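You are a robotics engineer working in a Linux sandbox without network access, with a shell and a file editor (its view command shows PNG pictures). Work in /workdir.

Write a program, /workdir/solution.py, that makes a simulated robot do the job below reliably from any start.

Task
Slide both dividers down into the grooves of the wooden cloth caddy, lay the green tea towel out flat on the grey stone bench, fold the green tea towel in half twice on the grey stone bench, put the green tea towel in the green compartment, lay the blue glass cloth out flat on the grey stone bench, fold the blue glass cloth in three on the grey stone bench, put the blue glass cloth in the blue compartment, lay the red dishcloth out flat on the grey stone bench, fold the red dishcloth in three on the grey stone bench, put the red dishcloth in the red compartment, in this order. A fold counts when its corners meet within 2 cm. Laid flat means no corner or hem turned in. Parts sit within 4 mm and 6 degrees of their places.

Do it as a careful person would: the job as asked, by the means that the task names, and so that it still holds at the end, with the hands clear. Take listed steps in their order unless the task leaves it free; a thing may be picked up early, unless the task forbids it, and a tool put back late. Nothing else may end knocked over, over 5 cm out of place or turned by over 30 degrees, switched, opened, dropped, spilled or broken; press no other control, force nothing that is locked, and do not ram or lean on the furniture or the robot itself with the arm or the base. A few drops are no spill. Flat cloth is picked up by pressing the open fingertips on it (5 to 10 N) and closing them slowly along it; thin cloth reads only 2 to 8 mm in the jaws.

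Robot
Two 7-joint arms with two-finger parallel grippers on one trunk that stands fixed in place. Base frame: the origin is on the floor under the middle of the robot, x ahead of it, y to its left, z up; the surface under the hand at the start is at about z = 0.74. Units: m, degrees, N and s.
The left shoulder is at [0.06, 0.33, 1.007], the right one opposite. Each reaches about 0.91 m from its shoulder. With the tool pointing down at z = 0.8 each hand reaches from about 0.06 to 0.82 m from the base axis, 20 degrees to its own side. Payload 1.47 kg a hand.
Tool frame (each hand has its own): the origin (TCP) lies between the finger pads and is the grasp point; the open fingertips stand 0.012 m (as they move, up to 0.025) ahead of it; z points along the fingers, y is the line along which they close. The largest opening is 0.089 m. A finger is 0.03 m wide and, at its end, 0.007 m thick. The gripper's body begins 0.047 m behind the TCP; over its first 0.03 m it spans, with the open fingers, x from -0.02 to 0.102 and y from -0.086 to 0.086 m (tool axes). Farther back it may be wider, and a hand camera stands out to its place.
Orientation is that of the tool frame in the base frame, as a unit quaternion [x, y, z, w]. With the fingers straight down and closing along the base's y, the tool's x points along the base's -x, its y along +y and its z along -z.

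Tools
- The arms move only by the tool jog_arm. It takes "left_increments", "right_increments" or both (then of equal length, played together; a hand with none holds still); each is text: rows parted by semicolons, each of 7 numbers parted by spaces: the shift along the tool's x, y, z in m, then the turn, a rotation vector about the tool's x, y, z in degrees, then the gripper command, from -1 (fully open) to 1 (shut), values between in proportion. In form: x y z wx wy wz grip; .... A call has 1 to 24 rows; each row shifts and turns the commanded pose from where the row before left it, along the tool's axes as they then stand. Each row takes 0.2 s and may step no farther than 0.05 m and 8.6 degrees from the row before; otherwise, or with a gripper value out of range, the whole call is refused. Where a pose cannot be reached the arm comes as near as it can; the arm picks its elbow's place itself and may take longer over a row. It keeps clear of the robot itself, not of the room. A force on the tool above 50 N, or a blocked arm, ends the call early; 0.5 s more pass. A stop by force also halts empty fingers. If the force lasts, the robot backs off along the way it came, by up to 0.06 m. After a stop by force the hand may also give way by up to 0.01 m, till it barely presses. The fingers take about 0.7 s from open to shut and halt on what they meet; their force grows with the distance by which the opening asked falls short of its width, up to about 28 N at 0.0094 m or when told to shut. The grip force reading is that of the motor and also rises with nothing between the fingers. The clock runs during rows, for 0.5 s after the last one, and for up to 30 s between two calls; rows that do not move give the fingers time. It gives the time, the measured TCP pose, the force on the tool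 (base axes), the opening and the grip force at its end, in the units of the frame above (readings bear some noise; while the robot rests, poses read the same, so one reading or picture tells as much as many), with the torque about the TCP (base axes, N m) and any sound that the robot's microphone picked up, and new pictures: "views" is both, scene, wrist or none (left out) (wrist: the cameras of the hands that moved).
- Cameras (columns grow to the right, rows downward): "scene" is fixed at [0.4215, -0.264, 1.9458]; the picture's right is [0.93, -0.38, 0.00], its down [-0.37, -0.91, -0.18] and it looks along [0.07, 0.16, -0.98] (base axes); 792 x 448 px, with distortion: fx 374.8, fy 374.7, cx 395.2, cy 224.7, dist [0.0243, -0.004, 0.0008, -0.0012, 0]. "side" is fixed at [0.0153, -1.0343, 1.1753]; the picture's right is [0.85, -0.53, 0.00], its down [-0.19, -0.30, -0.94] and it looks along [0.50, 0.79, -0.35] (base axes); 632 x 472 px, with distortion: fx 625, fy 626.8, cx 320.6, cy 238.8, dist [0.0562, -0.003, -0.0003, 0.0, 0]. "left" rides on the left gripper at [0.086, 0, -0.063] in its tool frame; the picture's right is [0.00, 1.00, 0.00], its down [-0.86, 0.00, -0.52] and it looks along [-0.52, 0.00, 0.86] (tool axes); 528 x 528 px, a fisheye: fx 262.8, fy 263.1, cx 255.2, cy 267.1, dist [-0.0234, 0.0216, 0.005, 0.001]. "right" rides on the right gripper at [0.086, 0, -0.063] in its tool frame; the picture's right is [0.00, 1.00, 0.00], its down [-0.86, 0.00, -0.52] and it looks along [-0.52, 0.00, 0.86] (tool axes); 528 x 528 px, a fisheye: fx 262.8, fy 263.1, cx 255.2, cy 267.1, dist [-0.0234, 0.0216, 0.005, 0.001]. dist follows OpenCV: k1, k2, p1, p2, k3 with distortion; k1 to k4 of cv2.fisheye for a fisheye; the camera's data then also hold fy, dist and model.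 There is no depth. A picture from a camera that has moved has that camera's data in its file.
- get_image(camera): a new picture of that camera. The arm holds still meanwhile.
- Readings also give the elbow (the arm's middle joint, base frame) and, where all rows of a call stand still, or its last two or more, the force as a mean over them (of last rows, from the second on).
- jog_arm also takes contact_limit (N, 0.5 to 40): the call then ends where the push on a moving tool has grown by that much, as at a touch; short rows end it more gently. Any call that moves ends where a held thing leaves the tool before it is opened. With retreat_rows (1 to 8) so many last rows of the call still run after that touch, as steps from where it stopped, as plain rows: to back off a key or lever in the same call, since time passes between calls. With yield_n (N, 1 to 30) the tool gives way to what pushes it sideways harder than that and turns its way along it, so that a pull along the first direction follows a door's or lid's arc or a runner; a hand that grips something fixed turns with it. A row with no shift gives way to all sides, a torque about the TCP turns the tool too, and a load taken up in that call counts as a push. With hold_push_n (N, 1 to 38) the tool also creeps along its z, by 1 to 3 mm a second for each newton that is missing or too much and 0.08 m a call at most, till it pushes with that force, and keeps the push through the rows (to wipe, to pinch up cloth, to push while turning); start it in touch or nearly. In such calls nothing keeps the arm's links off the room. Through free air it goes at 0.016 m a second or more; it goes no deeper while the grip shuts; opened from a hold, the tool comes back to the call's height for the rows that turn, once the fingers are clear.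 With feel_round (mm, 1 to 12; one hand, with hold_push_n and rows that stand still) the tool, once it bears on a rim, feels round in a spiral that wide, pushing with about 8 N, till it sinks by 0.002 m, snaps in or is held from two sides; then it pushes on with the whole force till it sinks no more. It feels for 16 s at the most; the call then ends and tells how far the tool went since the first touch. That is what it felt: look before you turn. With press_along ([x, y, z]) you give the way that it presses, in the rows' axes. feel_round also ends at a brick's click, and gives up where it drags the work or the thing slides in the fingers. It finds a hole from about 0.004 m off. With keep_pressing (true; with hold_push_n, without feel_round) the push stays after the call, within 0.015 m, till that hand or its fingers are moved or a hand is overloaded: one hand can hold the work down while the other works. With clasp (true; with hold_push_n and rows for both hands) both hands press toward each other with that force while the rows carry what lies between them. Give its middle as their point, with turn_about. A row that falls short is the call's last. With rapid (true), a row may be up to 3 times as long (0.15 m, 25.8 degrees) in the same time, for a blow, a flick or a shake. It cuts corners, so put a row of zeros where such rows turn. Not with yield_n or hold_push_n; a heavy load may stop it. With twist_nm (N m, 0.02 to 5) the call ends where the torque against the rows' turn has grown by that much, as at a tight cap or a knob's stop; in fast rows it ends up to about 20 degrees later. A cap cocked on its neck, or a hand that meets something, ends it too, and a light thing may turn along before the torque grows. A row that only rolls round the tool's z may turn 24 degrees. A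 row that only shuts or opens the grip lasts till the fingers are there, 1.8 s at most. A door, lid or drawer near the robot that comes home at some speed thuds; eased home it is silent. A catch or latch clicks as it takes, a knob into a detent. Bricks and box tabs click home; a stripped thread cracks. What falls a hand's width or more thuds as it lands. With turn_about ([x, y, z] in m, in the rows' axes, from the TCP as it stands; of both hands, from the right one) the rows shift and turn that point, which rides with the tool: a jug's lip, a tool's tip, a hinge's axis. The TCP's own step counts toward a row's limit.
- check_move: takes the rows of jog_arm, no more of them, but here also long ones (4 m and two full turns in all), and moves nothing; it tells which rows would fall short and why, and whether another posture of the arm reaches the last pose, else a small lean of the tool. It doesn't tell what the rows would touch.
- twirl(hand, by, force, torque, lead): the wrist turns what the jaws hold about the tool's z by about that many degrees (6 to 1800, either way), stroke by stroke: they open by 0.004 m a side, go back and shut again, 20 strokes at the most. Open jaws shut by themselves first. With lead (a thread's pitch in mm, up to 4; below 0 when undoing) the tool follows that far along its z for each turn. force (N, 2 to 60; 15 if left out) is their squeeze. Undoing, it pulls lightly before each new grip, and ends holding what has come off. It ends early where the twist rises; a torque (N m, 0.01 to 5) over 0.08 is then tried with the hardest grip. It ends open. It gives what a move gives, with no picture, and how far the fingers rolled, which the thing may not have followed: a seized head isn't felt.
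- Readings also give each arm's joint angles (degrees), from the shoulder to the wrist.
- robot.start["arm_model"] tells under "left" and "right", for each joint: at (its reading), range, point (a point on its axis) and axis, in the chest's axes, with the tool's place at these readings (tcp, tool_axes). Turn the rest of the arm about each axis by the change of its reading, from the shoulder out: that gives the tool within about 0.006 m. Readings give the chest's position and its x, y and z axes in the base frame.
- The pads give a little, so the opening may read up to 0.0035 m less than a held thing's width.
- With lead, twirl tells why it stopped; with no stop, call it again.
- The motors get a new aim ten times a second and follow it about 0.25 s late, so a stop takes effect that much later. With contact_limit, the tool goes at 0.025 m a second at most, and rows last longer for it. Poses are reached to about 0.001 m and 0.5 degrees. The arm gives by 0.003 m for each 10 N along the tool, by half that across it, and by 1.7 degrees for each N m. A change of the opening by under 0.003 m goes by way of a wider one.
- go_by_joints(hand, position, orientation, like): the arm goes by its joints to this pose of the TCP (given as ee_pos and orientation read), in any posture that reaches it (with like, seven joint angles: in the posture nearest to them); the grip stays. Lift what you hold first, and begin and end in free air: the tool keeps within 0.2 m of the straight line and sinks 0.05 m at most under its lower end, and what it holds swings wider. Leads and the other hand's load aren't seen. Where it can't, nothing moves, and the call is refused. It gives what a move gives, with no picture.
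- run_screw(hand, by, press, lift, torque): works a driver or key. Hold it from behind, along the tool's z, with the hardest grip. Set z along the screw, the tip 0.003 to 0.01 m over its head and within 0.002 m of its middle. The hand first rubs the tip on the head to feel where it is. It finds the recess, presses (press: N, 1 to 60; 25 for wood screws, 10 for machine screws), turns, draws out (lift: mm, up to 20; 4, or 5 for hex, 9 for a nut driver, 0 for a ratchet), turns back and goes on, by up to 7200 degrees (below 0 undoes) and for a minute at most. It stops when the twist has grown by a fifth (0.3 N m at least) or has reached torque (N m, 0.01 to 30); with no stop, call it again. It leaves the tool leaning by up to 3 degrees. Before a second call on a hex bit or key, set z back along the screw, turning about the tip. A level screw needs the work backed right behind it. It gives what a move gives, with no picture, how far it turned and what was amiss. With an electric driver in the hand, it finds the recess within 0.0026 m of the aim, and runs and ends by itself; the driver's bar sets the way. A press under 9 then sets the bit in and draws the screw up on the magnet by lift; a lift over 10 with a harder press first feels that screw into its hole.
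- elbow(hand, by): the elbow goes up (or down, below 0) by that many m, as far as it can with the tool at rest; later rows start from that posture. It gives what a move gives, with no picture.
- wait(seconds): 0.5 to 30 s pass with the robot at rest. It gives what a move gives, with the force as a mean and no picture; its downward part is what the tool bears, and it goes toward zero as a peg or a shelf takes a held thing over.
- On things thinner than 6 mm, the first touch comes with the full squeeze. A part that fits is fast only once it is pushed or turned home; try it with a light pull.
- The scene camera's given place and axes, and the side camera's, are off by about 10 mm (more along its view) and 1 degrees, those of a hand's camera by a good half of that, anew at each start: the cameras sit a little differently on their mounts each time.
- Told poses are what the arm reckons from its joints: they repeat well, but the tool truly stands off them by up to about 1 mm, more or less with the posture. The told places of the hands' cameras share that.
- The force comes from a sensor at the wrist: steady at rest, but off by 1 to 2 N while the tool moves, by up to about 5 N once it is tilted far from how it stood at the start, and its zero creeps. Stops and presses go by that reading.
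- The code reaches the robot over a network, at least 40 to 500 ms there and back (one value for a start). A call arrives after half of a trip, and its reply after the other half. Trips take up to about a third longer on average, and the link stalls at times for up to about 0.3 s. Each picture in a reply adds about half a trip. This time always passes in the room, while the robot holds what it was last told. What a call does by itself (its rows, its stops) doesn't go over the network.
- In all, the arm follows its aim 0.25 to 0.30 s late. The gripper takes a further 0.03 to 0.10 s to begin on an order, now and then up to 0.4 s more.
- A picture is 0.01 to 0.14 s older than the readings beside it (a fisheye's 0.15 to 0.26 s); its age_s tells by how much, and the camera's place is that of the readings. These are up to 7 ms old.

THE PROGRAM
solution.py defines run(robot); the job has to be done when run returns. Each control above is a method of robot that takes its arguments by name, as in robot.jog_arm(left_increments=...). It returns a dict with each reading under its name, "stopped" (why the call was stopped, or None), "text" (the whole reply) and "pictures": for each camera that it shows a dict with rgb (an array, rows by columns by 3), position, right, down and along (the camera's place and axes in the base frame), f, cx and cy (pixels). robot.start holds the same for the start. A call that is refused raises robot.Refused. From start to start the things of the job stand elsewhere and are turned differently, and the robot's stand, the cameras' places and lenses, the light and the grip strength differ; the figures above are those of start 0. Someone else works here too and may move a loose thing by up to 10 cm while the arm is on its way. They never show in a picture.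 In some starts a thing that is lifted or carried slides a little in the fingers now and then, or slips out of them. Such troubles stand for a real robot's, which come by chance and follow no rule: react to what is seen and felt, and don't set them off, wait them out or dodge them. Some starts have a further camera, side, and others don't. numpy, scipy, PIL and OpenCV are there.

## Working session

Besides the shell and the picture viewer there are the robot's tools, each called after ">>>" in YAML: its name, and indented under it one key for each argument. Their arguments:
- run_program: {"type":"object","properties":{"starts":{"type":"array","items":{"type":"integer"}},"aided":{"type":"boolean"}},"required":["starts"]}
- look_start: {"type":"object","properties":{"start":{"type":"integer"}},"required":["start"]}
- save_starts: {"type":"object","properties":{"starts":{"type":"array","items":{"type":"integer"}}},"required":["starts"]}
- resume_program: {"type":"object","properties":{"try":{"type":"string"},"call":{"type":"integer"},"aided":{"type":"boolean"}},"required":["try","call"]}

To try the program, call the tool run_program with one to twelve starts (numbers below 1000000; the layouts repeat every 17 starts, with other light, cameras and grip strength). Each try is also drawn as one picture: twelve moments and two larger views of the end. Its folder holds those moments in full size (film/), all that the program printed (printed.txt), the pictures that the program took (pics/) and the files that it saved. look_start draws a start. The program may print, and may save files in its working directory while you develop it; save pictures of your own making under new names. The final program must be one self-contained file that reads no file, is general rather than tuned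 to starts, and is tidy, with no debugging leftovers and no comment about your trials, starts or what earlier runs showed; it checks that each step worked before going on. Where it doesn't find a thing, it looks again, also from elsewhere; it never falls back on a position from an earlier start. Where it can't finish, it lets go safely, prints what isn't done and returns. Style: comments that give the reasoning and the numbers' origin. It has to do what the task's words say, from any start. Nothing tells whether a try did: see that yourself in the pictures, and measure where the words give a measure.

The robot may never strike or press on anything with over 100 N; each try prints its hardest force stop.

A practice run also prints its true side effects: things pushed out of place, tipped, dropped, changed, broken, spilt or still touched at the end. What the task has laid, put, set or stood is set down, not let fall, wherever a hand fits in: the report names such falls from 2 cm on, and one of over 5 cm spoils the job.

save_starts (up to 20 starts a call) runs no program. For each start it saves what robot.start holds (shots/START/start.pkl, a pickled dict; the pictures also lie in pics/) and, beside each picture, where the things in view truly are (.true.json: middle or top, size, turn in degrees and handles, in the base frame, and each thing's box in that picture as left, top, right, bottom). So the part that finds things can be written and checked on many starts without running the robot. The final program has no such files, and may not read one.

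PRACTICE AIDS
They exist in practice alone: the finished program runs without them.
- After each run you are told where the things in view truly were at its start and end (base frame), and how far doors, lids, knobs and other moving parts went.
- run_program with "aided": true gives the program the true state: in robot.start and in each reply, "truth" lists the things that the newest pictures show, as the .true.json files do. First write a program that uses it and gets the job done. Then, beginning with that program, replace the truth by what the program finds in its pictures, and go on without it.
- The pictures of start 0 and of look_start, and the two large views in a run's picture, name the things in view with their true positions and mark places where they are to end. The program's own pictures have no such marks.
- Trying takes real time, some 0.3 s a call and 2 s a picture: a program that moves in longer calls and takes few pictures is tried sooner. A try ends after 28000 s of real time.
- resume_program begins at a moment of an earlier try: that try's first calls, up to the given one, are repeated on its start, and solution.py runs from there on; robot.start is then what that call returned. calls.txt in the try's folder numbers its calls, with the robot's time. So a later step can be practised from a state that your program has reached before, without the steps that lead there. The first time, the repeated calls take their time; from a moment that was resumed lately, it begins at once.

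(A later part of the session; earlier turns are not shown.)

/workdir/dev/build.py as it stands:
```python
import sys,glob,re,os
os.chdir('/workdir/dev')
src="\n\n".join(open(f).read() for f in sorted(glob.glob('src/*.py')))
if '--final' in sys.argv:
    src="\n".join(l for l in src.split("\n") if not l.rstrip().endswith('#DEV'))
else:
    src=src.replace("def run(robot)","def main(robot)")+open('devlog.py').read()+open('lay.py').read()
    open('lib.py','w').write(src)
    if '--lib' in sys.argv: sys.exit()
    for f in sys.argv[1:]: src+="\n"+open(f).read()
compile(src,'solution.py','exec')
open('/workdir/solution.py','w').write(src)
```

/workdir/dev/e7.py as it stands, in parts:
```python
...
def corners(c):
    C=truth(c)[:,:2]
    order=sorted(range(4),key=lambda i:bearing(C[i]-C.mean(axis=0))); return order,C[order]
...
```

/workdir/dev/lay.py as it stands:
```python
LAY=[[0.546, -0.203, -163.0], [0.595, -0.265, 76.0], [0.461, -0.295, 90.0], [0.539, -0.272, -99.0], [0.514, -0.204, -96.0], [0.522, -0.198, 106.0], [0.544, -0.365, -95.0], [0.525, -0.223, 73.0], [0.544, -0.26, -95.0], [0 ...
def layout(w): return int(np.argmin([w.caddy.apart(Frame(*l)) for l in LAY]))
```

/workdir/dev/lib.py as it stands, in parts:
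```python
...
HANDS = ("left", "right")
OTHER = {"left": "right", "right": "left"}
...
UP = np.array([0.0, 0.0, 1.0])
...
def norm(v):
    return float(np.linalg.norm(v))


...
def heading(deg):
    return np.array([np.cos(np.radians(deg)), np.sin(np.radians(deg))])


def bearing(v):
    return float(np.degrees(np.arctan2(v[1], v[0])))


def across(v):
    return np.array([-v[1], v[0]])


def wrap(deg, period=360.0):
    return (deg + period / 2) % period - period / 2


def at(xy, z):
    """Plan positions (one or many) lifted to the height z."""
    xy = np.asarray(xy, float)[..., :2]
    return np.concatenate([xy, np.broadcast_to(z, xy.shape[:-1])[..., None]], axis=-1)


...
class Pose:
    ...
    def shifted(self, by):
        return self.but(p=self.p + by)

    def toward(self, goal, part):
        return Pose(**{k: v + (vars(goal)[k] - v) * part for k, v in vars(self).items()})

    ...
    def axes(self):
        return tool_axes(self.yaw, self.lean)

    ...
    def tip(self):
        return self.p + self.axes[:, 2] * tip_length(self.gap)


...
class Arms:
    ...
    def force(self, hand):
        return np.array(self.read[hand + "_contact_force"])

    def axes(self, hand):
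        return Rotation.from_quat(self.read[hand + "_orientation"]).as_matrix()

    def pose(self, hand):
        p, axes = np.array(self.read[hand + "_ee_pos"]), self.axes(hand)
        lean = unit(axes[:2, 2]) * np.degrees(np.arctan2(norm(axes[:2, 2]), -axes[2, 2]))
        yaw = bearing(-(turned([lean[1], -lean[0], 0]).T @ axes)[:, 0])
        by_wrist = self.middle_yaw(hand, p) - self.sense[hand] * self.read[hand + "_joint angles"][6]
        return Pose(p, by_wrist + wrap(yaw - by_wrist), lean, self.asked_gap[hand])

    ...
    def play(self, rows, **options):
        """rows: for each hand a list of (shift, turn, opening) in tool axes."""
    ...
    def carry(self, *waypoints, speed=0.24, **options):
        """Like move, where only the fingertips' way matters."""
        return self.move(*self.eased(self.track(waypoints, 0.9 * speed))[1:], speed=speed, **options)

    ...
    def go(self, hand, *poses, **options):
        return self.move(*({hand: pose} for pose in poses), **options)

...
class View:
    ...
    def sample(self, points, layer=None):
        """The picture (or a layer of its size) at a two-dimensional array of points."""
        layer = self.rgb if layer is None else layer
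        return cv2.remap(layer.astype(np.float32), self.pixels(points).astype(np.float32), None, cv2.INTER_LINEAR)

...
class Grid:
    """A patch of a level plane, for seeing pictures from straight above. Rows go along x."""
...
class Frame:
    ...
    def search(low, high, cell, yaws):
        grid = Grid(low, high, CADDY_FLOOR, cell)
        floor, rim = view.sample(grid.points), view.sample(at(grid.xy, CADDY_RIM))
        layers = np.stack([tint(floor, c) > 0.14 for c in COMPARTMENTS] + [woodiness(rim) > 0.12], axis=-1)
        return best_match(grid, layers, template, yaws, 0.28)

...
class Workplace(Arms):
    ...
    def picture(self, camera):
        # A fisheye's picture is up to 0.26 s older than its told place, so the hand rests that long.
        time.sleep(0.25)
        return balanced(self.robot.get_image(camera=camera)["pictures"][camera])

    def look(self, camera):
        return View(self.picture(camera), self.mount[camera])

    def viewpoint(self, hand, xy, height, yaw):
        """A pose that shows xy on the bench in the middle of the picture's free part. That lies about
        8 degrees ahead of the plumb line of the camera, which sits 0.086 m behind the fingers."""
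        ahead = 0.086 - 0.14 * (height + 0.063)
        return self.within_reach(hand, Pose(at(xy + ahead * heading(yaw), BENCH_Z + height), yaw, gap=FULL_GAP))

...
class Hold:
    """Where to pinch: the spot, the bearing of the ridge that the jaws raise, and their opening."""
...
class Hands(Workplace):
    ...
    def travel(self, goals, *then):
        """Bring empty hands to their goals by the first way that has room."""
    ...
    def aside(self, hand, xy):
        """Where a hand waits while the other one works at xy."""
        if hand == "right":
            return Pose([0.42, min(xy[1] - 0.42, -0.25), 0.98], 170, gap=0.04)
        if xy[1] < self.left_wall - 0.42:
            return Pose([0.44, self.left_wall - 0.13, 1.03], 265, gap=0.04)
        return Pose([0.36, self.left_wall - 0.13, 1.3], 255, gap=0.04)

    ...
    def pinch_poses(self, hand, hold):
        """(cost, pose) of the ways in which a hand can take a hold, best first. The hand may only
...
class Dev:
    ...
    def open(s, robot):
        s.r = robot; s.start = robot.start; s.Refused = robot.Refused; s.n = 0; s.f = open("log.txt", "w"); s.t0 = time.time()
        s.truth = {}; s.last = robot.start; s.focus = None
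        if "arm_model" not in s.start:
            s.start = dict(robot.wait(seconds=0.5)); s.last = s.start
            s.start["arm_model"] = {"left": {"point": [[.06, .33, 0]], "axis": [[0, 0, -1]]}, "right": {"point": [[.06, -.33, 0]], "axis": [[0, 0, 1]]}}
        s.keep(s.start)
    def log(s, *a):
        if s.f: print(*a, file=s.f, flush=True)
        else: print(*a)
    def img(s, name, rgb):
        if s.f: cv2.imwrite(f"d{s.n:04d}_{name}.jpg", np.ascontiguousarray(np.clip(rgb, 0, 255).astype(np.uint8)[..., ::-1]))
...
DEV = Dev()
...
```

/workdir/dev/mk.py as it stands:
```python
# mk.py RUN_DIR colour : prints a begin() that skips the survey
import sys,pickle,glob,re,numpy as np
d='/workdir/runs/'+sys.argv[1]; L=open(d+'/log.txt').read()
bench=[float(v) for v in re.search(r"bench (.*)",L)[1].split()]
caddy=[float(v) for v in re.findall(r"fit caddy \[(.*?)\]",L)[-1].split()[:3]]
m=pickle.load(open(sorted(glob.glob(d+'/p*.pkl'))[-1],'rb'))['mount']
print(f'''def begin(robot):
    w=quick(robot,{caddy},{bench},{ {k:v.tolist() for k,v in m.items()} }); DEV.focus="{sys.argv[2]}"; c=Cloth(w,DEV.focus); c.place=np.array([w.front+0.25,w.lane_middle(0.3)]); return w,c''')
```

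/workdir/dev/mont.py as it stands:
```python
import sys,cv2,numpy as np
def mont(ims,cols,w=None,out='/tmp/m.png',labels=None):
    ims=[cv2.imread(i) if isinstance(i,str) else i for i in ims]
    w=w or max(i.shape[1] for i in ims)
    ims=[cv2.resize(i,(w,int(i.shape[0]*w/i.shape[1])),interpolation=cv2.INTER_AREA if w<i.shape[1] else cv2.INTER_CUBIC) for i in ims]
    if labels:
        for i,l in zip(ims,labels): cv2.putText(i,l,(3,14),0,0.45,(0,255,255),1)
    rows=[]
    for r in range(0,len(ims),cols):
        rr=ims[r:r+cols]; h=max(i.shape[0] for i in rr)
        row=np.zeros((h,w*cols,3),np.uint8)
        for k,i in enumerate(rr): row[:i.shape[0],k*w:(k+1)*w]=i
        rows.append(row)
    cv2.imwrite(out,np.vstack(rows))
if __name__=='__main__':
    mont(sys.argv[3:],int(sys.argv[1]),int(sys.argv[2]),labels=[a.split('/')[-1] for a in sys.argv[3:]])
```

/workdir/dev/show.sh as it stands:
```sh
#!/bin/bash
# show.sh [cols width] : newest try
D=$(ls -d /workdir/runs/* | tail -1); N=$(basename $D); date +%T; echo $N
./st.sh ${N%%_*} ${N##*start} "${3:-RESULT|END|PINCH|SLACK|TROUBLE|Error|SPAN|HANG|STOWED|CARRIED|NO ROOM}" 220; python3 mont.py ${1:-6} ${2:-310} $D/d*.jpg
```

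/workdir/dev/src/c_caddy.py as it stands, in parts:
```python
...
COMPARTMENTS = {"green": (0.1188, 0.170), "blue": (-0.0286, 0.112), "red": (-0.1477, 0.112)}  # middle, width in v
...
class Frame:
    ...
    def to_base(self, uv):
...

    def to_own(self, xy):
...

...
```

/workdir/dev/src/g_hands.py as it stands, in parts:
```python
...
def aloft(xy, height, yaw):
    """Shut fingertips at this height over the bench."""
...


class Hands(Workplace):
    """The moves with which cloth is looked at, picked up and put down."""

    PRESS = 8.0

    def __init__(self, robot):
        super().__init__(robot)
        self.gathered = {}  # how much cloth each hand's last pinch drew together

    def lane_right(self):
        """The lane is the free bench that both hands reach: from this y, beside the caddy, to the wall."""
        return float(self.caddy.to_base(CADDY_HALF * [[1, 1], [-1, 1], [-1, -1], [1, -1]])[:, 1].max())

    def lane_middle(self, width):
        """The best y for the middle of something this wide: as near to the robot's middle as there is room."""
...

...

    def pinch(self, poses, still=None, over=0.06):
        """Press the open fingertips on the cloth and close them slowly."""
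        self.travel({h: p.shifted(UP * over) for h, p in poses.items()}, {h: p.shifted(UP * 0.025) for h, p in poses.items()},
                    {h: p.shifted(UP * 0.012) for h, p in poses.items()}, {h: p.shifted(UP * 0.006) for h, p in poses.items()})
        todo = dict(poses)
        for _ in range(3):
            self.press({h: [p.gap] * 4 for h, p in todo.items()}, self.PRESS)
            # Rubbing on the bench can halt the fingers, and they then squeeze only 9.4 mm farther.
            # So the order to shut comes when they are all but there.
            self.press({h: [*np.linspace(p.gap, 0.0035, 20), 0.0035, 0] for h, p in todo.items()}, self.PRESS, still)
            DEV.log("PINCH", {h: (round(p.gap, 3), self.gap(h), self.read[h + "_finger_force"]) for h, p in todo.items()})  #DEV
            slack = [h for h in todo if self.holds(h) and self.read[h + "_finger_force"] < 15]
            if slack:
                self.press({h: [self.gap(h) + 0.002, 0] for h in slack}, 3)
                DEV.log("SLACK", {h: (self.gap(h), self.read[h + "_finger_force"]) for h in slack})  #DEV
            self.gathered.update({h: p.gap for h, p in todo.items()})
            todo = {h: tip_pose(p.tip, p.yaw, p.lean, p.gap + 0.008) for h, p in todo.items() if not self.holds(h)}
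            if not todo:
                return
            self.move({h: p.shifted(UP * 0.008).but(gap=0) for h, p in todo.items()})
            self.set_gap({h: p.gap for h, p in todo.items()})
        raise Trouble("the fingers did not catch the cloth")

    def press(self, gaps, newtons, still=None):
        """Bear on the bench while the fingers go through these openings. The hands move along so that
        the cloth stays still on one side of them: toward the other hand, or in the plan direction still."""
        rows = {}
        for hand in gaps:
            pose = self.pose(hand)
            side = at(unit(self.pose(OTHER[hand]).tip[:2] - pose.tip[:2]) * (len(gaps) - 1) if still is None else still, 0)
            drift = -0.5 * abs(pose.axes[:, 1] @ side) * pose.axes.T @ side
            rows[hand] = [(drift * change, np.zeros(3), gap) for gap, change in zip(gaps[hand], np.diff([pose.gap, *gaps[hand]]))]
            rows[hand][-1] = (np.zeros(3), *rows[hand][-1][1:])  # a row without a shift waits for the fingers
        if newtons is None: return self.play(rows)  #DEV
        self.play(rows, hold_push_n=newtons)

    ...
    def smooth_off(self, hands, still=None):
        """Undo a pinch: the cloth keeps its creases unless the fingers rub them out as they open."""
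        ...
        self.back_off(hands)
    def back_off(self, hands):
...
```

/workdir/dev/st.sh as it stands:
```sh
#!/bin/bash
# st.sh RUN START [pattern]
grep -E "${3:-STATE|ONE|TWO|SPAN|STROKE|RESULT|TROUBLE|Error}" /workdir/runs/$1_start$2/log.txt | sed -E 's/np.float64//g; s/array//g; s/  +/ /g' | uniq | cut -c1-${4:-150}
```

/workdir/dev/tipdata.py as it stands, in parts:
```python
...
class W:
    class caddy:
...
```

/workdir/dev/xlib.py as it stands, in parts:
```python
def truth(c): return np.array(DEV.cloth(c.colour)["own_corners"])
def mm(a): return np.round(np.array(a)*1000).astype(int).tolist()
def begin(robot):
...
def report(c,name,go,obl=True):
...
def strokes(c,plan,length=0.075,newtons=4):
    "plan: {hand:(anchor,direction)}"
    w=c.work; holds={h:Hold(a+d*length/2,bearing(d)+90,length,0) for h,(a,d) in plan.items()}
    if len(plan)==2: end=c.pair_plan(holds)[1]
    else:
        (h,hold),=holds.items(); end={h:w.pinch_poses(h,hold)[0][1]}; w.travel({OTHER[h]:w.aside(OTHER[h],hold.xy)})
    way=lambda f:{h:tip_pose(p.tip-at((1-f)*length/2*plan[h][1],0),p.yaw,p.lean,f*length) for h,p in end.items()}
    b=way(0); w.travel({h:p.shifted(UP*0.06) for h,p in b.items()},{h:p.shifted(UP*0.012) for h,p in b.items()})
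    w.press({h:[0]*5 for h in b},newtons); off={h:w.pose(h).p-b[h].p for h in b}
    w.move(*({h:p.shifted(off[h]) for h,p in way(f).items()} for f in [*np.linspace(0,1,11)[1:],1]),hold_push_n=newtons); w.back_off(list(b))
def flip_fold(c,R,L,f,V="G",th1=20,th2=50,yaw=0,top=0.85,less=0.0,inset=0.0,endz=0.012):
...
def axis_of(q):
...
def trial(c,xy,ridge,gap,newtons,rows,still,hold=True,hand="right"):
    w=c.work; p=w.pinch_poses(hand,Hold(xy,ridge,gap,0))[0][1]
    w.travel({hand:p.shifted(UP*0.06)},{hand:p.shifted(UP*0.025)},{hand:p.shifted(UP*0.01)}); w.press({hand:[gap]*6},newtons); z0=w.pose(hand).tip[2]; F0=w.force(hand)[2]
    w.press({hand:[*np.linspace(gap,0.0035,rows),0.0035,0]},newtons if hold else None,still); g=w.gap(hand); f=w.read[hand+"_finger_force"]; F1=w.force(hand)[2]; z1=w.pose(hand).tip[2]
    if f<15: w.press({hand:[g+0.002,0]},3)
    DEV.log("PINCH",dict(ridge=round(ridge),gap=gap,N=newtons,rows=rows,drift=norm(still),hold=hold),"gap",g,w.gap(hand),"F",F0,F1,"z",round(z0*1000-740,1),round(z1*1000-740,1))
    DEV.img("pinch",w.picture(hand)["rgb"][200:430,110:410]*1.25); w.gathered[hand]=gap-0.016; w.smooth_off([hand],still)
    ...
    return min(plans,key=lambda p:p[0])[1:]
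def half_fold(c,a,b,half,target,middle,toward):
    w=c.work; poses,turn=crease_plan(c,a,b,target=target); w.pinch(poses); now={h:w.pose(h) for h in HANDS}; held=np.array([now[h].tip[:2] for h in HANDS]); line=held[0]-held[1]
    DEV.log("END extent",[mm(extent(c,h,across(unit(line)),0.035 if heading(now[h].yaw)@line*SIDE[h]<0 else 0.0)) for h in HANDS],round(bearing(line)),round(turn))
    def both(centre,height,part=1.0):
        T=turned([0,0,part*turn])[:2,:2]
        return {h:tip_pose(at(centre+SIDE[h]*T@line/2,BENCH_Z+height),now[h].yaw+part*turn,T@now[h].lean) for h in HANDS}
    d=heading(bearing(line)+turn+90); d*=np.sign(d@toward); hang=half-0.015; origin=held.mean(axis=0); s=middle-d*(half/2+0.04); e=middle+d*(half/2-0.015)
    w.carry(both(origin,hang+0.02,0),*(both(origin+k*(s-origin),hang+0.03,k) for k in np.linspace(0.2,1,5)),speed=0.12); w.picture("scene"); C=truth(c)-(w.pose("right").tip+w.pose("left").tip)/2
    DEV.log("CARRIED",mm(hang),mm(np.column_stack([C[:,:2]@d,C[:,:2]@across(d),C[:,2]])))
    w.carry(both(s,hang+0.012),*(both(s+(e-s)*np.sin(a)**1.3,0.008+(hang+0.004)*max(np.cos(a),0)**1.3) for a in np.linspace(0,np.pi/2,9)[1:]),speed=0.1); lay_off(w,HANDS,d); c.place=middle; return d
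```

View /tmp/m.png

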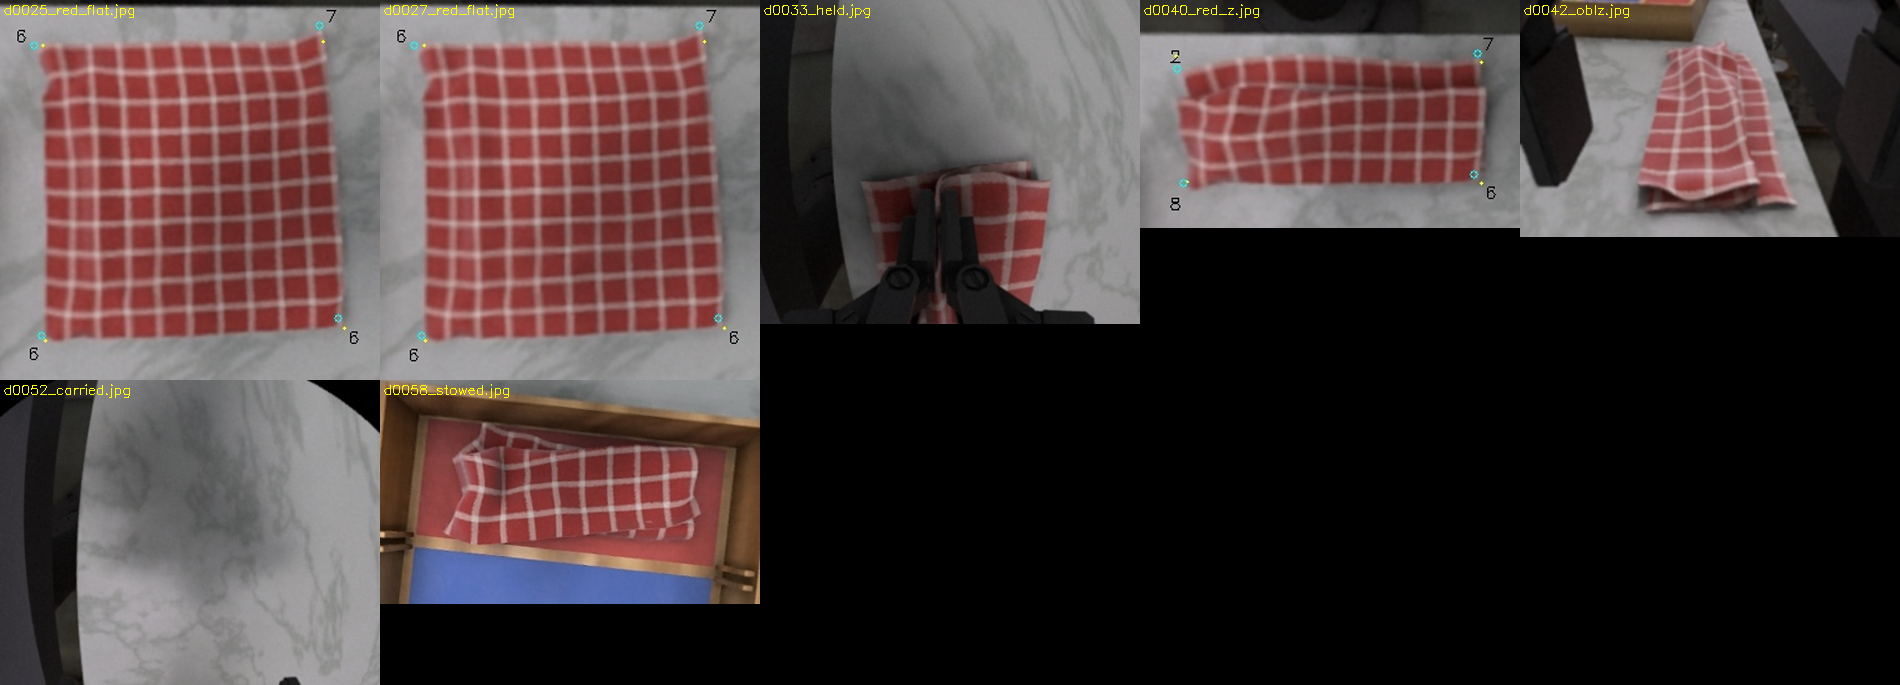

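```bash
cd /workdir/dev; python3 mk.py 022_start60 green > b60.py; cat b60.py | cut -c1-200; sed -n 150,160p /workdir/runs/022_start60/calls.txt | cut -c1-120
cat > x8.py <<'EOF'
def still(w,hand,gaps,newtons):
    return w.play({hand:[(np.zeros(3),np.zeros(3),g) for g in gaps]},**({"hold_push_n":newtons} if newtons else {}))
def trial2(c,name,xy,ridge,gap,newtons,steps,rep=1,hand="right"):
    w=c.work; p=w.pinch_poses(hand,Hold(xy,ridge,gap,0))[0][1]
    w.travel({hand:p.shifted(UP*0.04)},{hand:p.shifted(UP*0.02)},{hand:p.shifted(UP*0.008)}); still(w,hand,[gap]*5,newtons); z0=w.pose(hand).tip[2]; F0=w.force(hand)[2]; t=w.read["time_s"]
    st=still(w,hand,[*np.repeat(np.linspace(gap,0.004,steps+1)[1:],rep),0],newtons); g=w.gap(hand); f=w.read[hand+"_finger_force"]; F1=w.force(hand)[2]; z1=w.pose(hand).tip[2]; t=w.read["time_s"]-t
    if f<15: still(w,hand,[g+0.002,0],3)
    DEV.log("PINCH",name,f"gap {gap} N {newtons} steps {steps}x{rep} ->",g,f,w.gap(hand),"t",round(t,1),"F",F0,F1,"z",round(z0*1000-740,1),round(z1*1000-740,1),(st or "")[:50])
    DEV.img("pinch"+name,w.picture(hand)["rgb"][200:430,110:410]*1.25); still(w,hand,[0,0,*np.linspace(0,gap,8)],min(newtons,6)); w.go(hand,w.pose(hand).shifted(UP*0.04))
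def dragtest(c,xy,d,name,hand="right",newtons=8):
    w=c.work; p=w.pinch_poses(hand,Hold(xy,bearing(d)+90,0.045,0))[0][1]
    w.travel({hand:p.shifted(UP*0.04)},{hand:p.shifted(UP*0.02)},{hand:p.shifted(UP*0.008)}); w.picture("scene"); C=truth(c); still(w,hand,[0.045]*5,newtons); out=[]
    for s in (1,1,1,-1,-1,-1):
        w.go(hand,w.pose(hand).shifted(at(d*0.008*s,0)),speed=0.02,hold_push_n=newtons); F=w.force(hand); out.append((round(F[:2]@d,1),F[2]))
        if len(out)==3: w.picture("scene"); moved=mm((truth(c)-C)[:,:2]@d)
    DEV.log("END drag",name,out,moved); w.go(hand,w.pose(hand).shifted(UP*0.04))
def main(robot):
    w,c=begin(robot); c.place=np.array([0.526,0.114]); d=heading(-70); e=across(d)
    o,q=report(c,"half",d,False); m=q.corners.mean(axis=0); w.travel({"left":w.aside("left",m+[0,0.2])})
    dragtest(c,m-0.03*d,d,"two")
    A=bearing(d); B=A+90
    for name,u,v,ridge,gap,N,steps,rep in [("a",-0.05,0,A,0.045,8,20,1),("b",-0.05,0,A,0.045,8,11,2),("c",-0.05,0,A,0.045,8,11,1),("d",-0.05,0,A,0.045,8,3,1),("e",-0.05,0,A,0.045,16,11,1),("f",-0.05,0,A,0.045,4,11,1),("g",-0.05,0,A,0.07,8,18,1),
        ("h",0.07,0,A,0.045,8,11,1),("i",0.07,0,A,0.045,16,11,1),("j",0,0.08,B,0.045,8,11,1),("k",0,-0.08,B,0.045,16,11,1),("l",0,0.08,B,0.03,8,8,1),("edge",-0.075,-0.06,B,0.06,8,15,1),("side",0,-0.125,A,0.06,8,15,1)]:
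        trial2(c,name,m+u*d+v*e,ridge,gap,N,steps,rep)
    report(c,"end",d)
EOF
python3 build.py xlib.py b60.py x8.py
```

```text
def begin(robot):
    w=quick(robot,[0.5727, -0.2528, 99.4842],[0.28200000000000014, 0.8370000000000006, 0.5840000000000006],{'left': [0.0038535702027566398, 0.002338619992042879, 0.0031609375794692906, 0.3285236936111
150 412.0 s jog_arm
151 413.9 s jog_arm
152 417.0 s jog_arm
153 418.3 s go_by_joints
154 418.7 s get_image
155 421.0 s jog_arm
156 421.5 s get_image
157 424.9 s jog_arm
158 426.4 s jog_arm
159 431.3 s jog_arm
160 433.1 s jog_arm
```

>>> resume_program:
  try: "022_start60"
  call: 156
  aided: true

```text
start 60: the program ran to its end; ended at 676 s after 105 calls; force stops 0; side effects: none; picture: runs/023_start60/film.png
truly, at the start (base frame, m): wooden cloth caddy middle [0.573, -0.252, 0.765], turned 100.0 degrees; caddy divider middle [0.514, -0.501, 0.766], turned 1.0 degrees; caddy divider middle [0.514, -0.545, 0.766], turned 1.0 degrees; green tea towel middle [0.69, 0.319, 0.76], its own corners [[0.761, 0.329, 0.741], [0.648, 0.342, 0.741], [0.67, 0.244, 0.755], [0.745, 0.229, 0.743]], 17% lying open; grey stone bench top [0.562, -0.35, 0.74], turned -90.0 degrees; green compartment top [0.455, -0.272, 0.745], turned 100.0 degrees; blue glass cloth middle [0.343, 0.323, 0.756], its own corners [[0.402, 0.389, 0.744], [0.439, 0.344, 0.759], [0.309, 0.227, 0.741], [0.333, 0.343, 0.781]], 32% lying open; blue compartment top [0.601, -0.247, 0.745], turned 100.0 degrees; red dishcloth middle [0.529, 0.338, 0.757], its own corners [[0.539, 0.346, 0.741], [0.503, 0.308, 0.741], [0.513, 0.406, 0.755], [0.588, 0.378, 0.741]], 21% lying open; red compartment top [0.718, -0.227, 0.745], turned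 100.0 degrees
truly, at the end (base frame, m): wooden cloth caddy middle [0.573, -0.252, 0.765], turned 100.0 degrees; caddy divider middle [0.514, -0.501, 0.766], turned 1.0 degrees; caddy divider middle [0.514, -0.545, 0.766], turned 1.0 degrees; green tea towel middle [0.514, 0.123, 0.744], its own corners [[0.357, 0.144, 0.741], [0.606, 0.251, 0.741], [0.591, 0.266, 0.753], [0.352, 0.155, 0.741]], 49% lying open; grey stone bench top [0.562, -0.35, 0.74], turned -90.0 degrees; green compartment top [0.455, -0.272, 0.745], turned 100.0 degrees; blue glass cloth middle [0.37, -0.775, 0.754], its own corners [[0.429, -0.807, 0.741], [0.416, -0.817, 0.746], [0.397, -0.849, 0.743], [0.382, -0.756, 0.743]], 27% lying open; blue compartment top [0.601, -0.247, 0.745], turned 100.0 degrees; red dishcloth middle [0.396, -1.018, 0.755], its own corners [[0.371, -1.032, 0.753], [0.424, -0.976, 0.741], [0.376, -1.105, 0.742], [0.361, -0.999, 0.741]], 20% lying open; red compartment top [0.718, -0.227, 0.745], turned 100.0 degrees; pink tray middle [0.514, -0.523, 0.749], turned -89.0 degrees
```

```bash
cd /workdir/dev; ./show.sh 6 300
```

```text
14:48:35
023_start60
RESULT half [[-92, -136, 0], [-69, -148, 0], [-98, 133, 10], [-82, 127, 0]] len [273, 186, 280, 190] mid [526, 114] top 17 0.51
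END drag two [((-1.7), (6.5)), ((-2.4), (9.0)), ((-1.9), (8.1)), ((2.6), (8.4)), ((2.2), (8.0)), ((2.4), (7.6))] [16, 16, 16, 16]
PINCH a gap 0.045 N 8 steps 20x1 -> 0.0032 0.2 0.0024 t 7.9 F 7.6 0.9 z 2.7 2.1 stopped in row 20 (right hand): the held thing lef
PINCH b gap 0.045 N 8 steps 11x2 -> 0.0024 27.8 0.0024 t 5.9 F 7.4 7.8 z 2.6 1.3 
PINCH c gap 0.045 N 8 steps 11x1 -> 0.0019 27.6 0.0019 t 5.9 F 7.7 8.1 z 2.3 1.4 
PINCH d gap 0.045 N 8 steps 3x1 -> 0.0064 21.3 0.0064 t 7.2 F 8.0 8.2 z 2.4 3.3 
PINCH e gap 0.045 N 16 steps 11x1 -> 0.0045 28.3 0.0045 t 4.1 F 13.6 14.9 z 1.8 1.4 
PINCH f gap 0.045 N 4 steps 11x1 -> 0.0045 24.7 0.0045 t 5.2 F 4.3 4.1 z 2.6 1.7 
PINCH g gap 0.07 N 8 steps 18x1 -> 0.004 17.7 0.004 t 8.0 F 8.1 7.4 z 2.1 1.5 
PINCH h gap 0.045 N 8 steps 11x1 -> 0.0032 11.9 0.0029 t 9.1 F 8.7 7.2 z 2.2 1.4 
PINCH i gap 0.045 N 16 steps 11x1 -> 0.0032 8.1 0.0024 t 8.1 F 16.2 15.9 z 2.1 1.4 
PINCH j gap 0.045 N 8 steps 11x1 -> 0.0048 27.6 0.0048 t 5.3 F 6.6 8.9 z 4.5 4.0 
PINCH k gap 0.045 N 16 steps 11x1 -> 0.0035 27.6 0.0035 t 3.3 F 17.0 16.1 z 2.0 1.2 
PINCH l gap 0.03 N 8 steps 8x1 -> 0.0045 28.2 0.0045 t 2.9 F 7.0 8.2 z 4.6 3.6 
PINCH edge gap 0.06 N 8 steps 15x1 -> 0.0035 28.1 0.0035 t 4.7 F 7.8 9.0 z 1.6 1.5 
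PINCH side gap 0.06 N 8 steps 15x1 -> 0.0096 24.5 0.0096 t 4.3 F 6.6 8.1 z 1.0 3.2 
RESULT end [[-80, -142, 0], [-68, -141, 0], [-103, 120, 12], [-83, 129, 0]] len [264, 197, 270, 177] mid [513, 128] top 18 0.49
```

View /tmp/m.png

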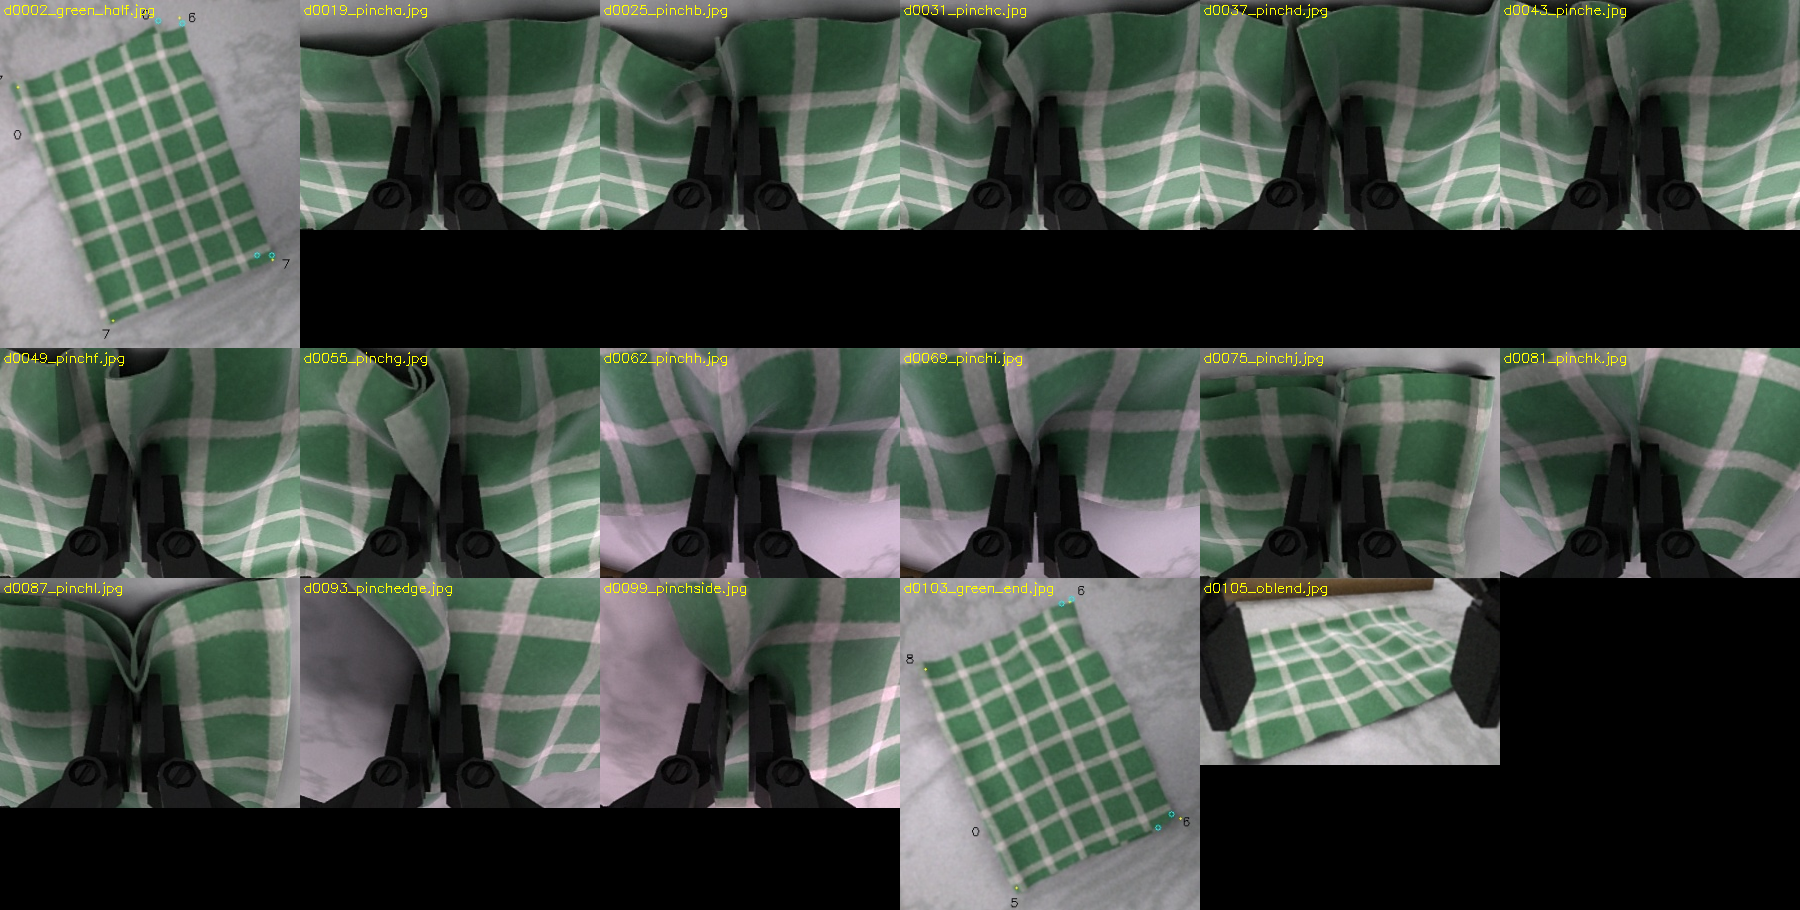

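```bash
cd /workdir/dev; cat > gath.py <<'EOF'
import sys,re,numpy as np
L=open(sys.argv[1]).read().split("\n"); last=None
for l in L:
    if l.startswith(("PINCH","RESULT")): last=l[:70]
    if "TRUE" in l and last:
        C=np.array(eval(re.search(r"TRUE (\[\[.*?\]\])",l)[1]))
        print(last,[round(1000*np.linalg.norm((C[a]-C[b])[:2])) for a,b in((0,1),(3,2),(0,3),(1,2))]); last=None
EOF
python3 gath.py /workdir/runs/023_start60/log.txt;  python3 gath.py /workdir/runs/022_start60/log.txt | head -5; python3 gath.py /workdir/runs/019_start58/log.txt
```

```text
RESULT half [[-92, -136, 0], [-69, -148, 0], [-98, 133, 10], [-82, 127 [276, 269, 26, 16]
PINCH a gap 0.045 N 8 steps 20x1 -> 0.0032 0.2 0.0024 t 7.9 F 7.6 0.9  [267, 222, 38, 28]
PINCH b gap 0.045 N 8 steps 11x2 -> 0.0024 27.8 0.0024 t 5.9 F 7.4 7.8 [251, 204, 39, 28]
PINCH c gap 0.045 N 8 steps 11x1 -> 0.0019 27.6 0.0019 t 5.9 F 7.7 8.1 [239, 194, 34, 27]
PINCH d gap 0.045 N 8 steps 3x1 -> 0.0064 21.3 0.0064 t 7.2 F 8.0 8.2  [233, 192, 34, 27]
PINCH e gap 0.045 N 16 steps 11x1 -> 0.0045 28.3 0.0045 t 4.1 F 13.6 1 [229, 197, 30, 24]
PINCH f gap 0.045 N 4 steps 11x1 -> 0.0045 24.7 0.0045 t 5.2 F 4.3 4.1 [231, 200, 28, 24]
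PINCH g gap 0.07 N 8 steps 18x1 -> 0.004 17.7 0.004 t 8.0 F 8.1 7.4 z  [188, 151, 29, 25]
PINCH h gap 0.045 N 8 steps 11x1 -> 0.0032 11.9 0.0029 t 9.1 F 8.7 7.2 [253, 236, 19, 21]
PINCH i gap 0.045 N 16 steps 11x1 -> 0.0032 8.1 0.0024 t 8.1 F 16.2 15 [255, 239, 19, 21]
PINCH j gap 0.045 N 8 steps 11x1 -> 0.0048 27.6 0.0048 t 5.3 F 6.6 8.9 [270, 252, 19, 23]
PINCH k gap 0.045 N 16 steps 11x1 -> 0.0035 27.6 0.0035 t 3.3 F 17.0 1 [274, 256, 21, 22]
PINCH l gap 0.03 N 8 steps 8x1 -> 0.0045 28.2 0.0045 t 2.9 F 7.0 8.2 z [275, 265, 18, 20]
PINCH edge gap 0.06 N 8 steps 15x1 -> 0.0035 28.1 0.0035 t 4.7 F 7.8 9 [266, 240, 26, 21]
PINCH side gap 0.06 N 8 steps 15x1 -> 0.0096 24.5 0.0096 t 4.3 F 6.6 8 [275, 268, 11, 21]
RESULT end [[-80, -142, 0], [-68, -141, 0], [-103, 120, 12], [-83, 129 [271, 264, 12, 21]
PINCH {'left': (0.045, 0.0029, 17.3), 'right': (0.045, 0.0029, 5.0)} [273, 262, 353, 349]
RESULT half [[-91, -137, 0], [-68, -149, 0], [-98, 132, 10], [-83, 127 [276, 269, 26, 16]
PINCH {'left': (0.045, 0.0051, 0.0), 'right': (0.045, 0.0051, 0.5)} [268, 236, 36, 18]
RESULT quarter [[-54, -115, 13], [-46, -107, 0], [-100, 1, 0], [44, 49 [151, 11, 180, 126]
PINCH {'right': (0.045, 0.0109, 26.2)} [32, 86, 40, 51]
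PINCH {'ridge': -2, 'gap': 0.045, 'N': 8, 'rows': 20, 'drift': 0.0, 'h [67, 79, 206, 213]
PINCH {'ridge': -2, 'gap': 0.045, 'N': 20, 'rows': 20, 'drift': 0.0, ' [60, 95, 191, 200]
PINCH {'ridge': -92, 'gap': 0.06, 'N': 8, 'rows': 20, 'drift': 0.0, 'h [60, 94, 203, 225]
PINCH {'ridge': -2, 'gap': 0.07, 'N': 8, 'rows': 20, 'drift': 0.0, 'ho [62, 72, 211, 211]
PINCH {'ridge': -2, 'gap': 0.045, 'N': 4, 'rows': 20, 'drift': 0.0, 'h [49, 103, 186, 204]
PINCH {'ridge': -2, 'gap': 0.045, 'N': 8, 'rows': 20, 'drift': 0.0, 'h [63, 83, 214, 208]
PINCH {'ridge': -92, 'gap': 0.06, 'N': 8, 'rows': 20, 'drift': 0.0, 'h [23, 98, 231, 240]
PINCH {'ridge': -92, 'gap': 0.085, 'N': 8, 'rows': 20, 'drift': 0.0, ' [60, 26, 228, 235]
RESULT end [[-31, -105, 0], [42, -123, 2], [-17, 128, 25], [42, 115, 0 [60, 75, 233, 237]
```

```bash
cd /workdir/dev
sed -n 1,45p src/c_caddy.py
python3 - <<'EOF'
s=open('src/g_hands.py').read()
s=s.replace('def pinch(self, poses, still=None, over=0.06):','def pinch(self, poses, still=None, over=0.06, newtons=8):')
s=s.replace('for h, p in todo.items()}, self.PRESS)','for h, p in todo.items()}, newtons)')
s=s.replace('[*np.linspace(p.gap, 0.0035, 20), 0.0035, 0] for h, p in todo.items()}, self.PRESS, still)','[*np.linspace(p.gap, 0.004, steps)[1:], 0] for h, p in todo.items()}, newtons, still)')
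s=s.replace('''            # Rubbing on the bench can halt''','''            steps = int(min(p.gap for p in todo.values()) / 0.0035)  # steps under 3 mm would go by way of a wider opening
            # Rubbing on the bench can halt''')
s=s.replace('''            drift = -0.5 * abs(pose.axes[:, 1] @ side) * pose.axes.T @ side
''','''            share = abs(pose.axes[:, 1] @ side)
            drift = -0.5 * share * (share > 0.25) * pose.axes.T @ side
''')
s=s.replace("    PRESS = 8.0\n\n","")
open('src/g_hands.py','w').write(s)
EOF
cat >> xlib.py <<'EOF'
def slide(c,centre,axis,goal,turn,gap=0.08):
    w=c.work; plans=[]
    for h in HANDS:
        for ca,a in w.pinch_poses(h,Hold(centre,axis+90,gap,22)):
            for cb,b in w.pinch_poses(h,Hold(goal,a.yaw+turn,gap,0)):
                if abs(b.yaw-a.yaw-turn)<1: plans.append((ca+cb+(h=="left"),h,a,b)); break
    _,h,a,b=min(plans,key=lambda p:p[0]); w.travel({OTHER[h]:w.aside(OTHER[h],np.maximum(centre,goal))}); w.travel({h:a.shifted(UP*0.06)},{h:a.shifted(UP*0.025)},{h:a.shifted(UP*0.008)})
    w.press({h:[gap]*5},4); off=w.pose(h).p-a.p; w.go(h,*(a.toward(b,k).shifted(off) for k in np.linspace(0,1,int(abs(turn)/4)+2)[1:]),speed=0.08,hold_push_n=4); w.back_off([h]); c.place=goal
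def stowed(c,name="stowed"):
    w=c.work; goal=w.caddy.to_base([0,COMPARTMENTS[c.colour][0]])
    w.travel({"right":w.viewpoint("right",goal,0.2,90)}); v=w.look("right"); g=Grid(goal-[0.12,0.17],goal+[0.12,0.17],0.75,0.001); DEV.img(name,1.25*v.sample(g.points))
    DEV.log("STOWED",mm(np.column_stack([w.caddy.to_own(truth(c))-[0,COMPARTMENTS[c.colour][0]],truth(c)[:,2]-.745])))
def drag_in(c,q,gap=0.06,margin=0.012,high=0.1):
    w=c.work; G=w.caddy.to_base([0,COMPARTMENTS[c.colour][0]]); a=heading(w.caddy.yaw); a*=-np.sign(a[1]); centre,out,length,width=axis_of(q)
    lead=G-a*0.2; slide(c,centre,bearing(out),lead+[0,length/2],wrap(-90-bearing(out))); o,q=report(c,"slid",heading(0),False); centre,out,length,width=axis_of(q)
    spot=centre+out*(length/2-margin-gap/2); turn=wrap(bearing(a)-bearing(out)); pose=w.pinch_poses("right",Hold(spot,bearing(out)+90,gap,0))[0][1]
    w.travel({"left":w.aside("left",centre)}); w.pinch({"right":pose},newtons=14); tail=length-margin-gap; end=tail-length/2+0.012
    P=lambda s,z:{"right":aloft(G+a*s,z,pose.yaw+turn)}
    w.carry(P(-0.21,high),P(-0.12,high),speed=0.1); DEV.img("over",w.picture("right")["rgb"][100:480,30:500]*1.25)
    w.carry(P(end-0.05,0.05),P(end,0.014),speed=0.08); DEV.img("down",w.picture("right")["rgb"][100:480,30:500]*1.25); w.gathered["right"]=gap-0.012; w.smooth_off(["right"],-a); stowed(c)
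EOF
sed -i 's/def half_fold(c,a,b,half,target,middle,toward):/def half_fold(c,a,b,half,target,middle,toward,gap=0.045,N=8):/; s/crease_plan(c,a,b,target=target); w.pinch(poses);/crease_plan(c,a,b,gap,0.024,target=target); w.pinch(poses,newtons=N);/; s/hang=half-0.015; origin/hang=half-gap\/2+0.005; origin/; s/e=middle+d\*(half\/2-0.015)/e=middle+d*(hang-half\/2)/' xlib.py
cat > x9.py <<'EOF'
def main(robot):
    w,c=begin(robot); c.place=np.array([0.526,0.114]); d=heading(-70); y=w.lane_middle(0.27); goal=np.array([w.front+0.25,y])
    o,q=report(c,"half",d,False)
    k=int(q.lengths.argmax()); mids=q.corners+q.sides/2; d=half_fold(c,mids[k],mids[k-2],0.133,(90,),goal,heading(180),0.065,14); o,q=report(c,"quarter",d)
    drag_in(c,q)
EOF
python3 build.py xlib.py b60.py x9.py
```

```text
# ---------------------------------------------------------------- the caddy

# The caddy's make, in its own axes: u runs along the dividers, v from the red end to the green.
CADDY_HALF = np.array([0.152, 0.210])
CADDY_WALL = 0.006
CADDY_FLOOR = BENCH_Z + 0.005
CADDY_RIM = BENCH_Z + 0.050
COMPARTMENTS = {"green": (0.1188, 0.170), "blue": (-0.0286, 0.112), "red": (-0.1477, 0.112)}  # middle, width in v
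GROOVES = (0.0305, -0.0882)
LINING_HALF_LENGTH = 0.1365  # the coloured floors end short of the walls ...
LINING_INSET = 0.002  # ... and of the dividers


class Frame:
    """Place and turn of a thing on the bench."""

    def __init__(self, x, y, yaw):
        self.centre, self.yaw = np.array([x, y], float), float(yaw)
        self.u = heading(yaw)
        self.v = across(self.u)

    def to_base(self, uv):
        return self.centre + np.asarray(uv, float) @ np.array([self.u, self.v])

    def to_own(self, xy):
        return (np.asarray(xy, float)[..., :2] - self.centre) @ np.array([self.u, self.v]).T

    def apart(self, other, period=360.0):
        """How far points 0.15 m from the middle differ between the two."""
        return norm(self.centre - other.centre) + 0.15 * abs(np.radians(wrap(self.yaw - other.yaw, period)))


def woodiness(rgb):
    r, g, b = np.moveaxis(np.asarray(rgb, np.float32), -1, 0)
    return np.minimum(g - b, 3 * (r - g) + 0.1 * r) / (r + 8)


def best_match(grid, layers, template, yaws, half):
    """Slide and turn template(uv) over the layers; gives the best frame and its score."""
    count = int(half / grid.cell)
    offsets = np.stack(np.meshgrid(*[np.arange(-count, count + 1) * grid.cell] * 2, indexing="ij"), axis=-1)
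    layers = cv2.copyMakeBorder(layers.astype(np.float32), *[count] * 4, cv2.BORDER_CONSTANT)
    best = (None, -np.inf)
    for yaw in yaws:
        weights = template(Frame(0, 0, yaw).to_own(offsets)).astype(np.float32)
```

>>> resume_program:
  try: "022_start60"
  call: 156
  aided: true

```text
start 60: the program ran to its end; ended at 506 s after 36 calls; force stops 0; side effects: none; picture: runs/024_start60/film.png
truly, at the start (base frame, m): wooden cloth caddy middle [0.573, -0.252, 0.765], turned 100.0 degrees; caddy divider middle [0.514, -0.501, 0.766], turned 1.0 degrees; caddy divider middle [0.514, -0.545, 0.766], turned 1.0 degrees; green tea towel middle [0.69, 0.319, 0.76], its own corners [[0.761, 0.329, 0.741], [0.648, 0.342, 0.741], [0.67, 0.244, 0.755], [0.745, 0.229, 0.743]], 17% lying open; grey stone bench top [0.562, -0.35, 0.74], turned -90.0 degrees; green compartment top [0.455, -0.272, 0.745], turned 100.0 degrees; blue glass cloth middle [0.343, 0.323, 0.756], its own corners [[0.402, 0.389, 0.744], [0.439, 0.344, 0.759], [0.309, 0.227, 0.741], [0.333, 0.343, 0.781]], 32% lying open; blue compartment top [0.601, -0.247, 0.745], turned 100.0 degrees; red dishcloth middle [0.529, 0.338, 0.757], its own corners [[0.539, 0.346, 0.741], [0.503, 0.308, 0.741], [0.513, 0.406, 0.755], [0.588, 0.378, 0.741]], 21% lying open; red compartment top [0.718, -0.227, 0.745], turned 100.0 degrees
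truly, at the end (base frame, m): wooden cloth caddy middle [0.573, -0.252, 0.765], turned 100.0 degrees; caddy divider middle [0.514, -0.501, 0.766], turned 1.0 degrees; caddy divider middle [0.514, -0.545, 0.766], turned 1.0 degrees; green tea towel middle [0.452, -0.257, 0.757], its own corners [[0.491, -0.183, 0.746], [0.532, -0.195, 0.746], [0.535, -0.192, 0.757], [0.404, -0.134, 0.774]], 26% lying open; grey stone bench top [0.562, -0.35, 0.74], turned -90.0 degrees; green compartment top [0.455, -0.272, 0.745], turned 100.0 degrees; blue glass cloth middle [0.37, -0.775, 0.754], its own corners [[0.429, -0.807, 0.741], [0.416, -0.817, 0.746], [0.397, -0.849, 0.743], [0.382, -0.756, 0.743]], 27% lying open; blue compartment top [0.601, -0.247, 0.745], turned 100.0 degrees; red dishcloth middle [0.396, -1.018, 0.755], its own corners [[0.371, -1.032, 0.753], [0.424, -0.976, 0.741], [0.376, -1.105, 0.742], [0.361, -0.999, 0.741]], 20% lying open; red compartment top [0.718, -0.227, 0.745], turned 100.0 degrees; pink tray middle [0.514, -0.523, 0.749], turned -89.0 degrees
```

```bash
cd /workdir/dev; ./show.sh 4 400
```

```text
14:54:20
024_start60
RESULT half [[-92, -137, 0], [-69, -148, 0], [-98, 132, 10], [-82, 127, 0]] len [273, 186, 280, 190] mid [526, 114] top 17 0.51
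PINCH {'left': (0.065, 0.0131, 27.1), 'right': (0.065, 0.0035, 27.8)}
END extent [[84, 57], [85, 48]] 113 -22
CARRIED 106 [[56, -47, -123], [13, -33, -123], [-33, -71, -111], [5, -88, -104]]
RESULT quarter [[-96, -34, 0], [-73, -88, 14], [-51, -103, 0], [-45, -59, 0]] len [137, 222, 162, 201] mid [527, 96] top 33 0.3
RESULT slid [[36, 64, 0], [36, 108, 0], [60, 95, 14], [95, 41, 0]] len [139, 220, 164, 201] mid [425, 32] top 31 0.3
PINCH {'right': (0.06, 0.0048, 28.4)}
STOWED [[82, -50, 1], [64, -88, 1], [66, -92, 12], [145, 28, 29]]
```

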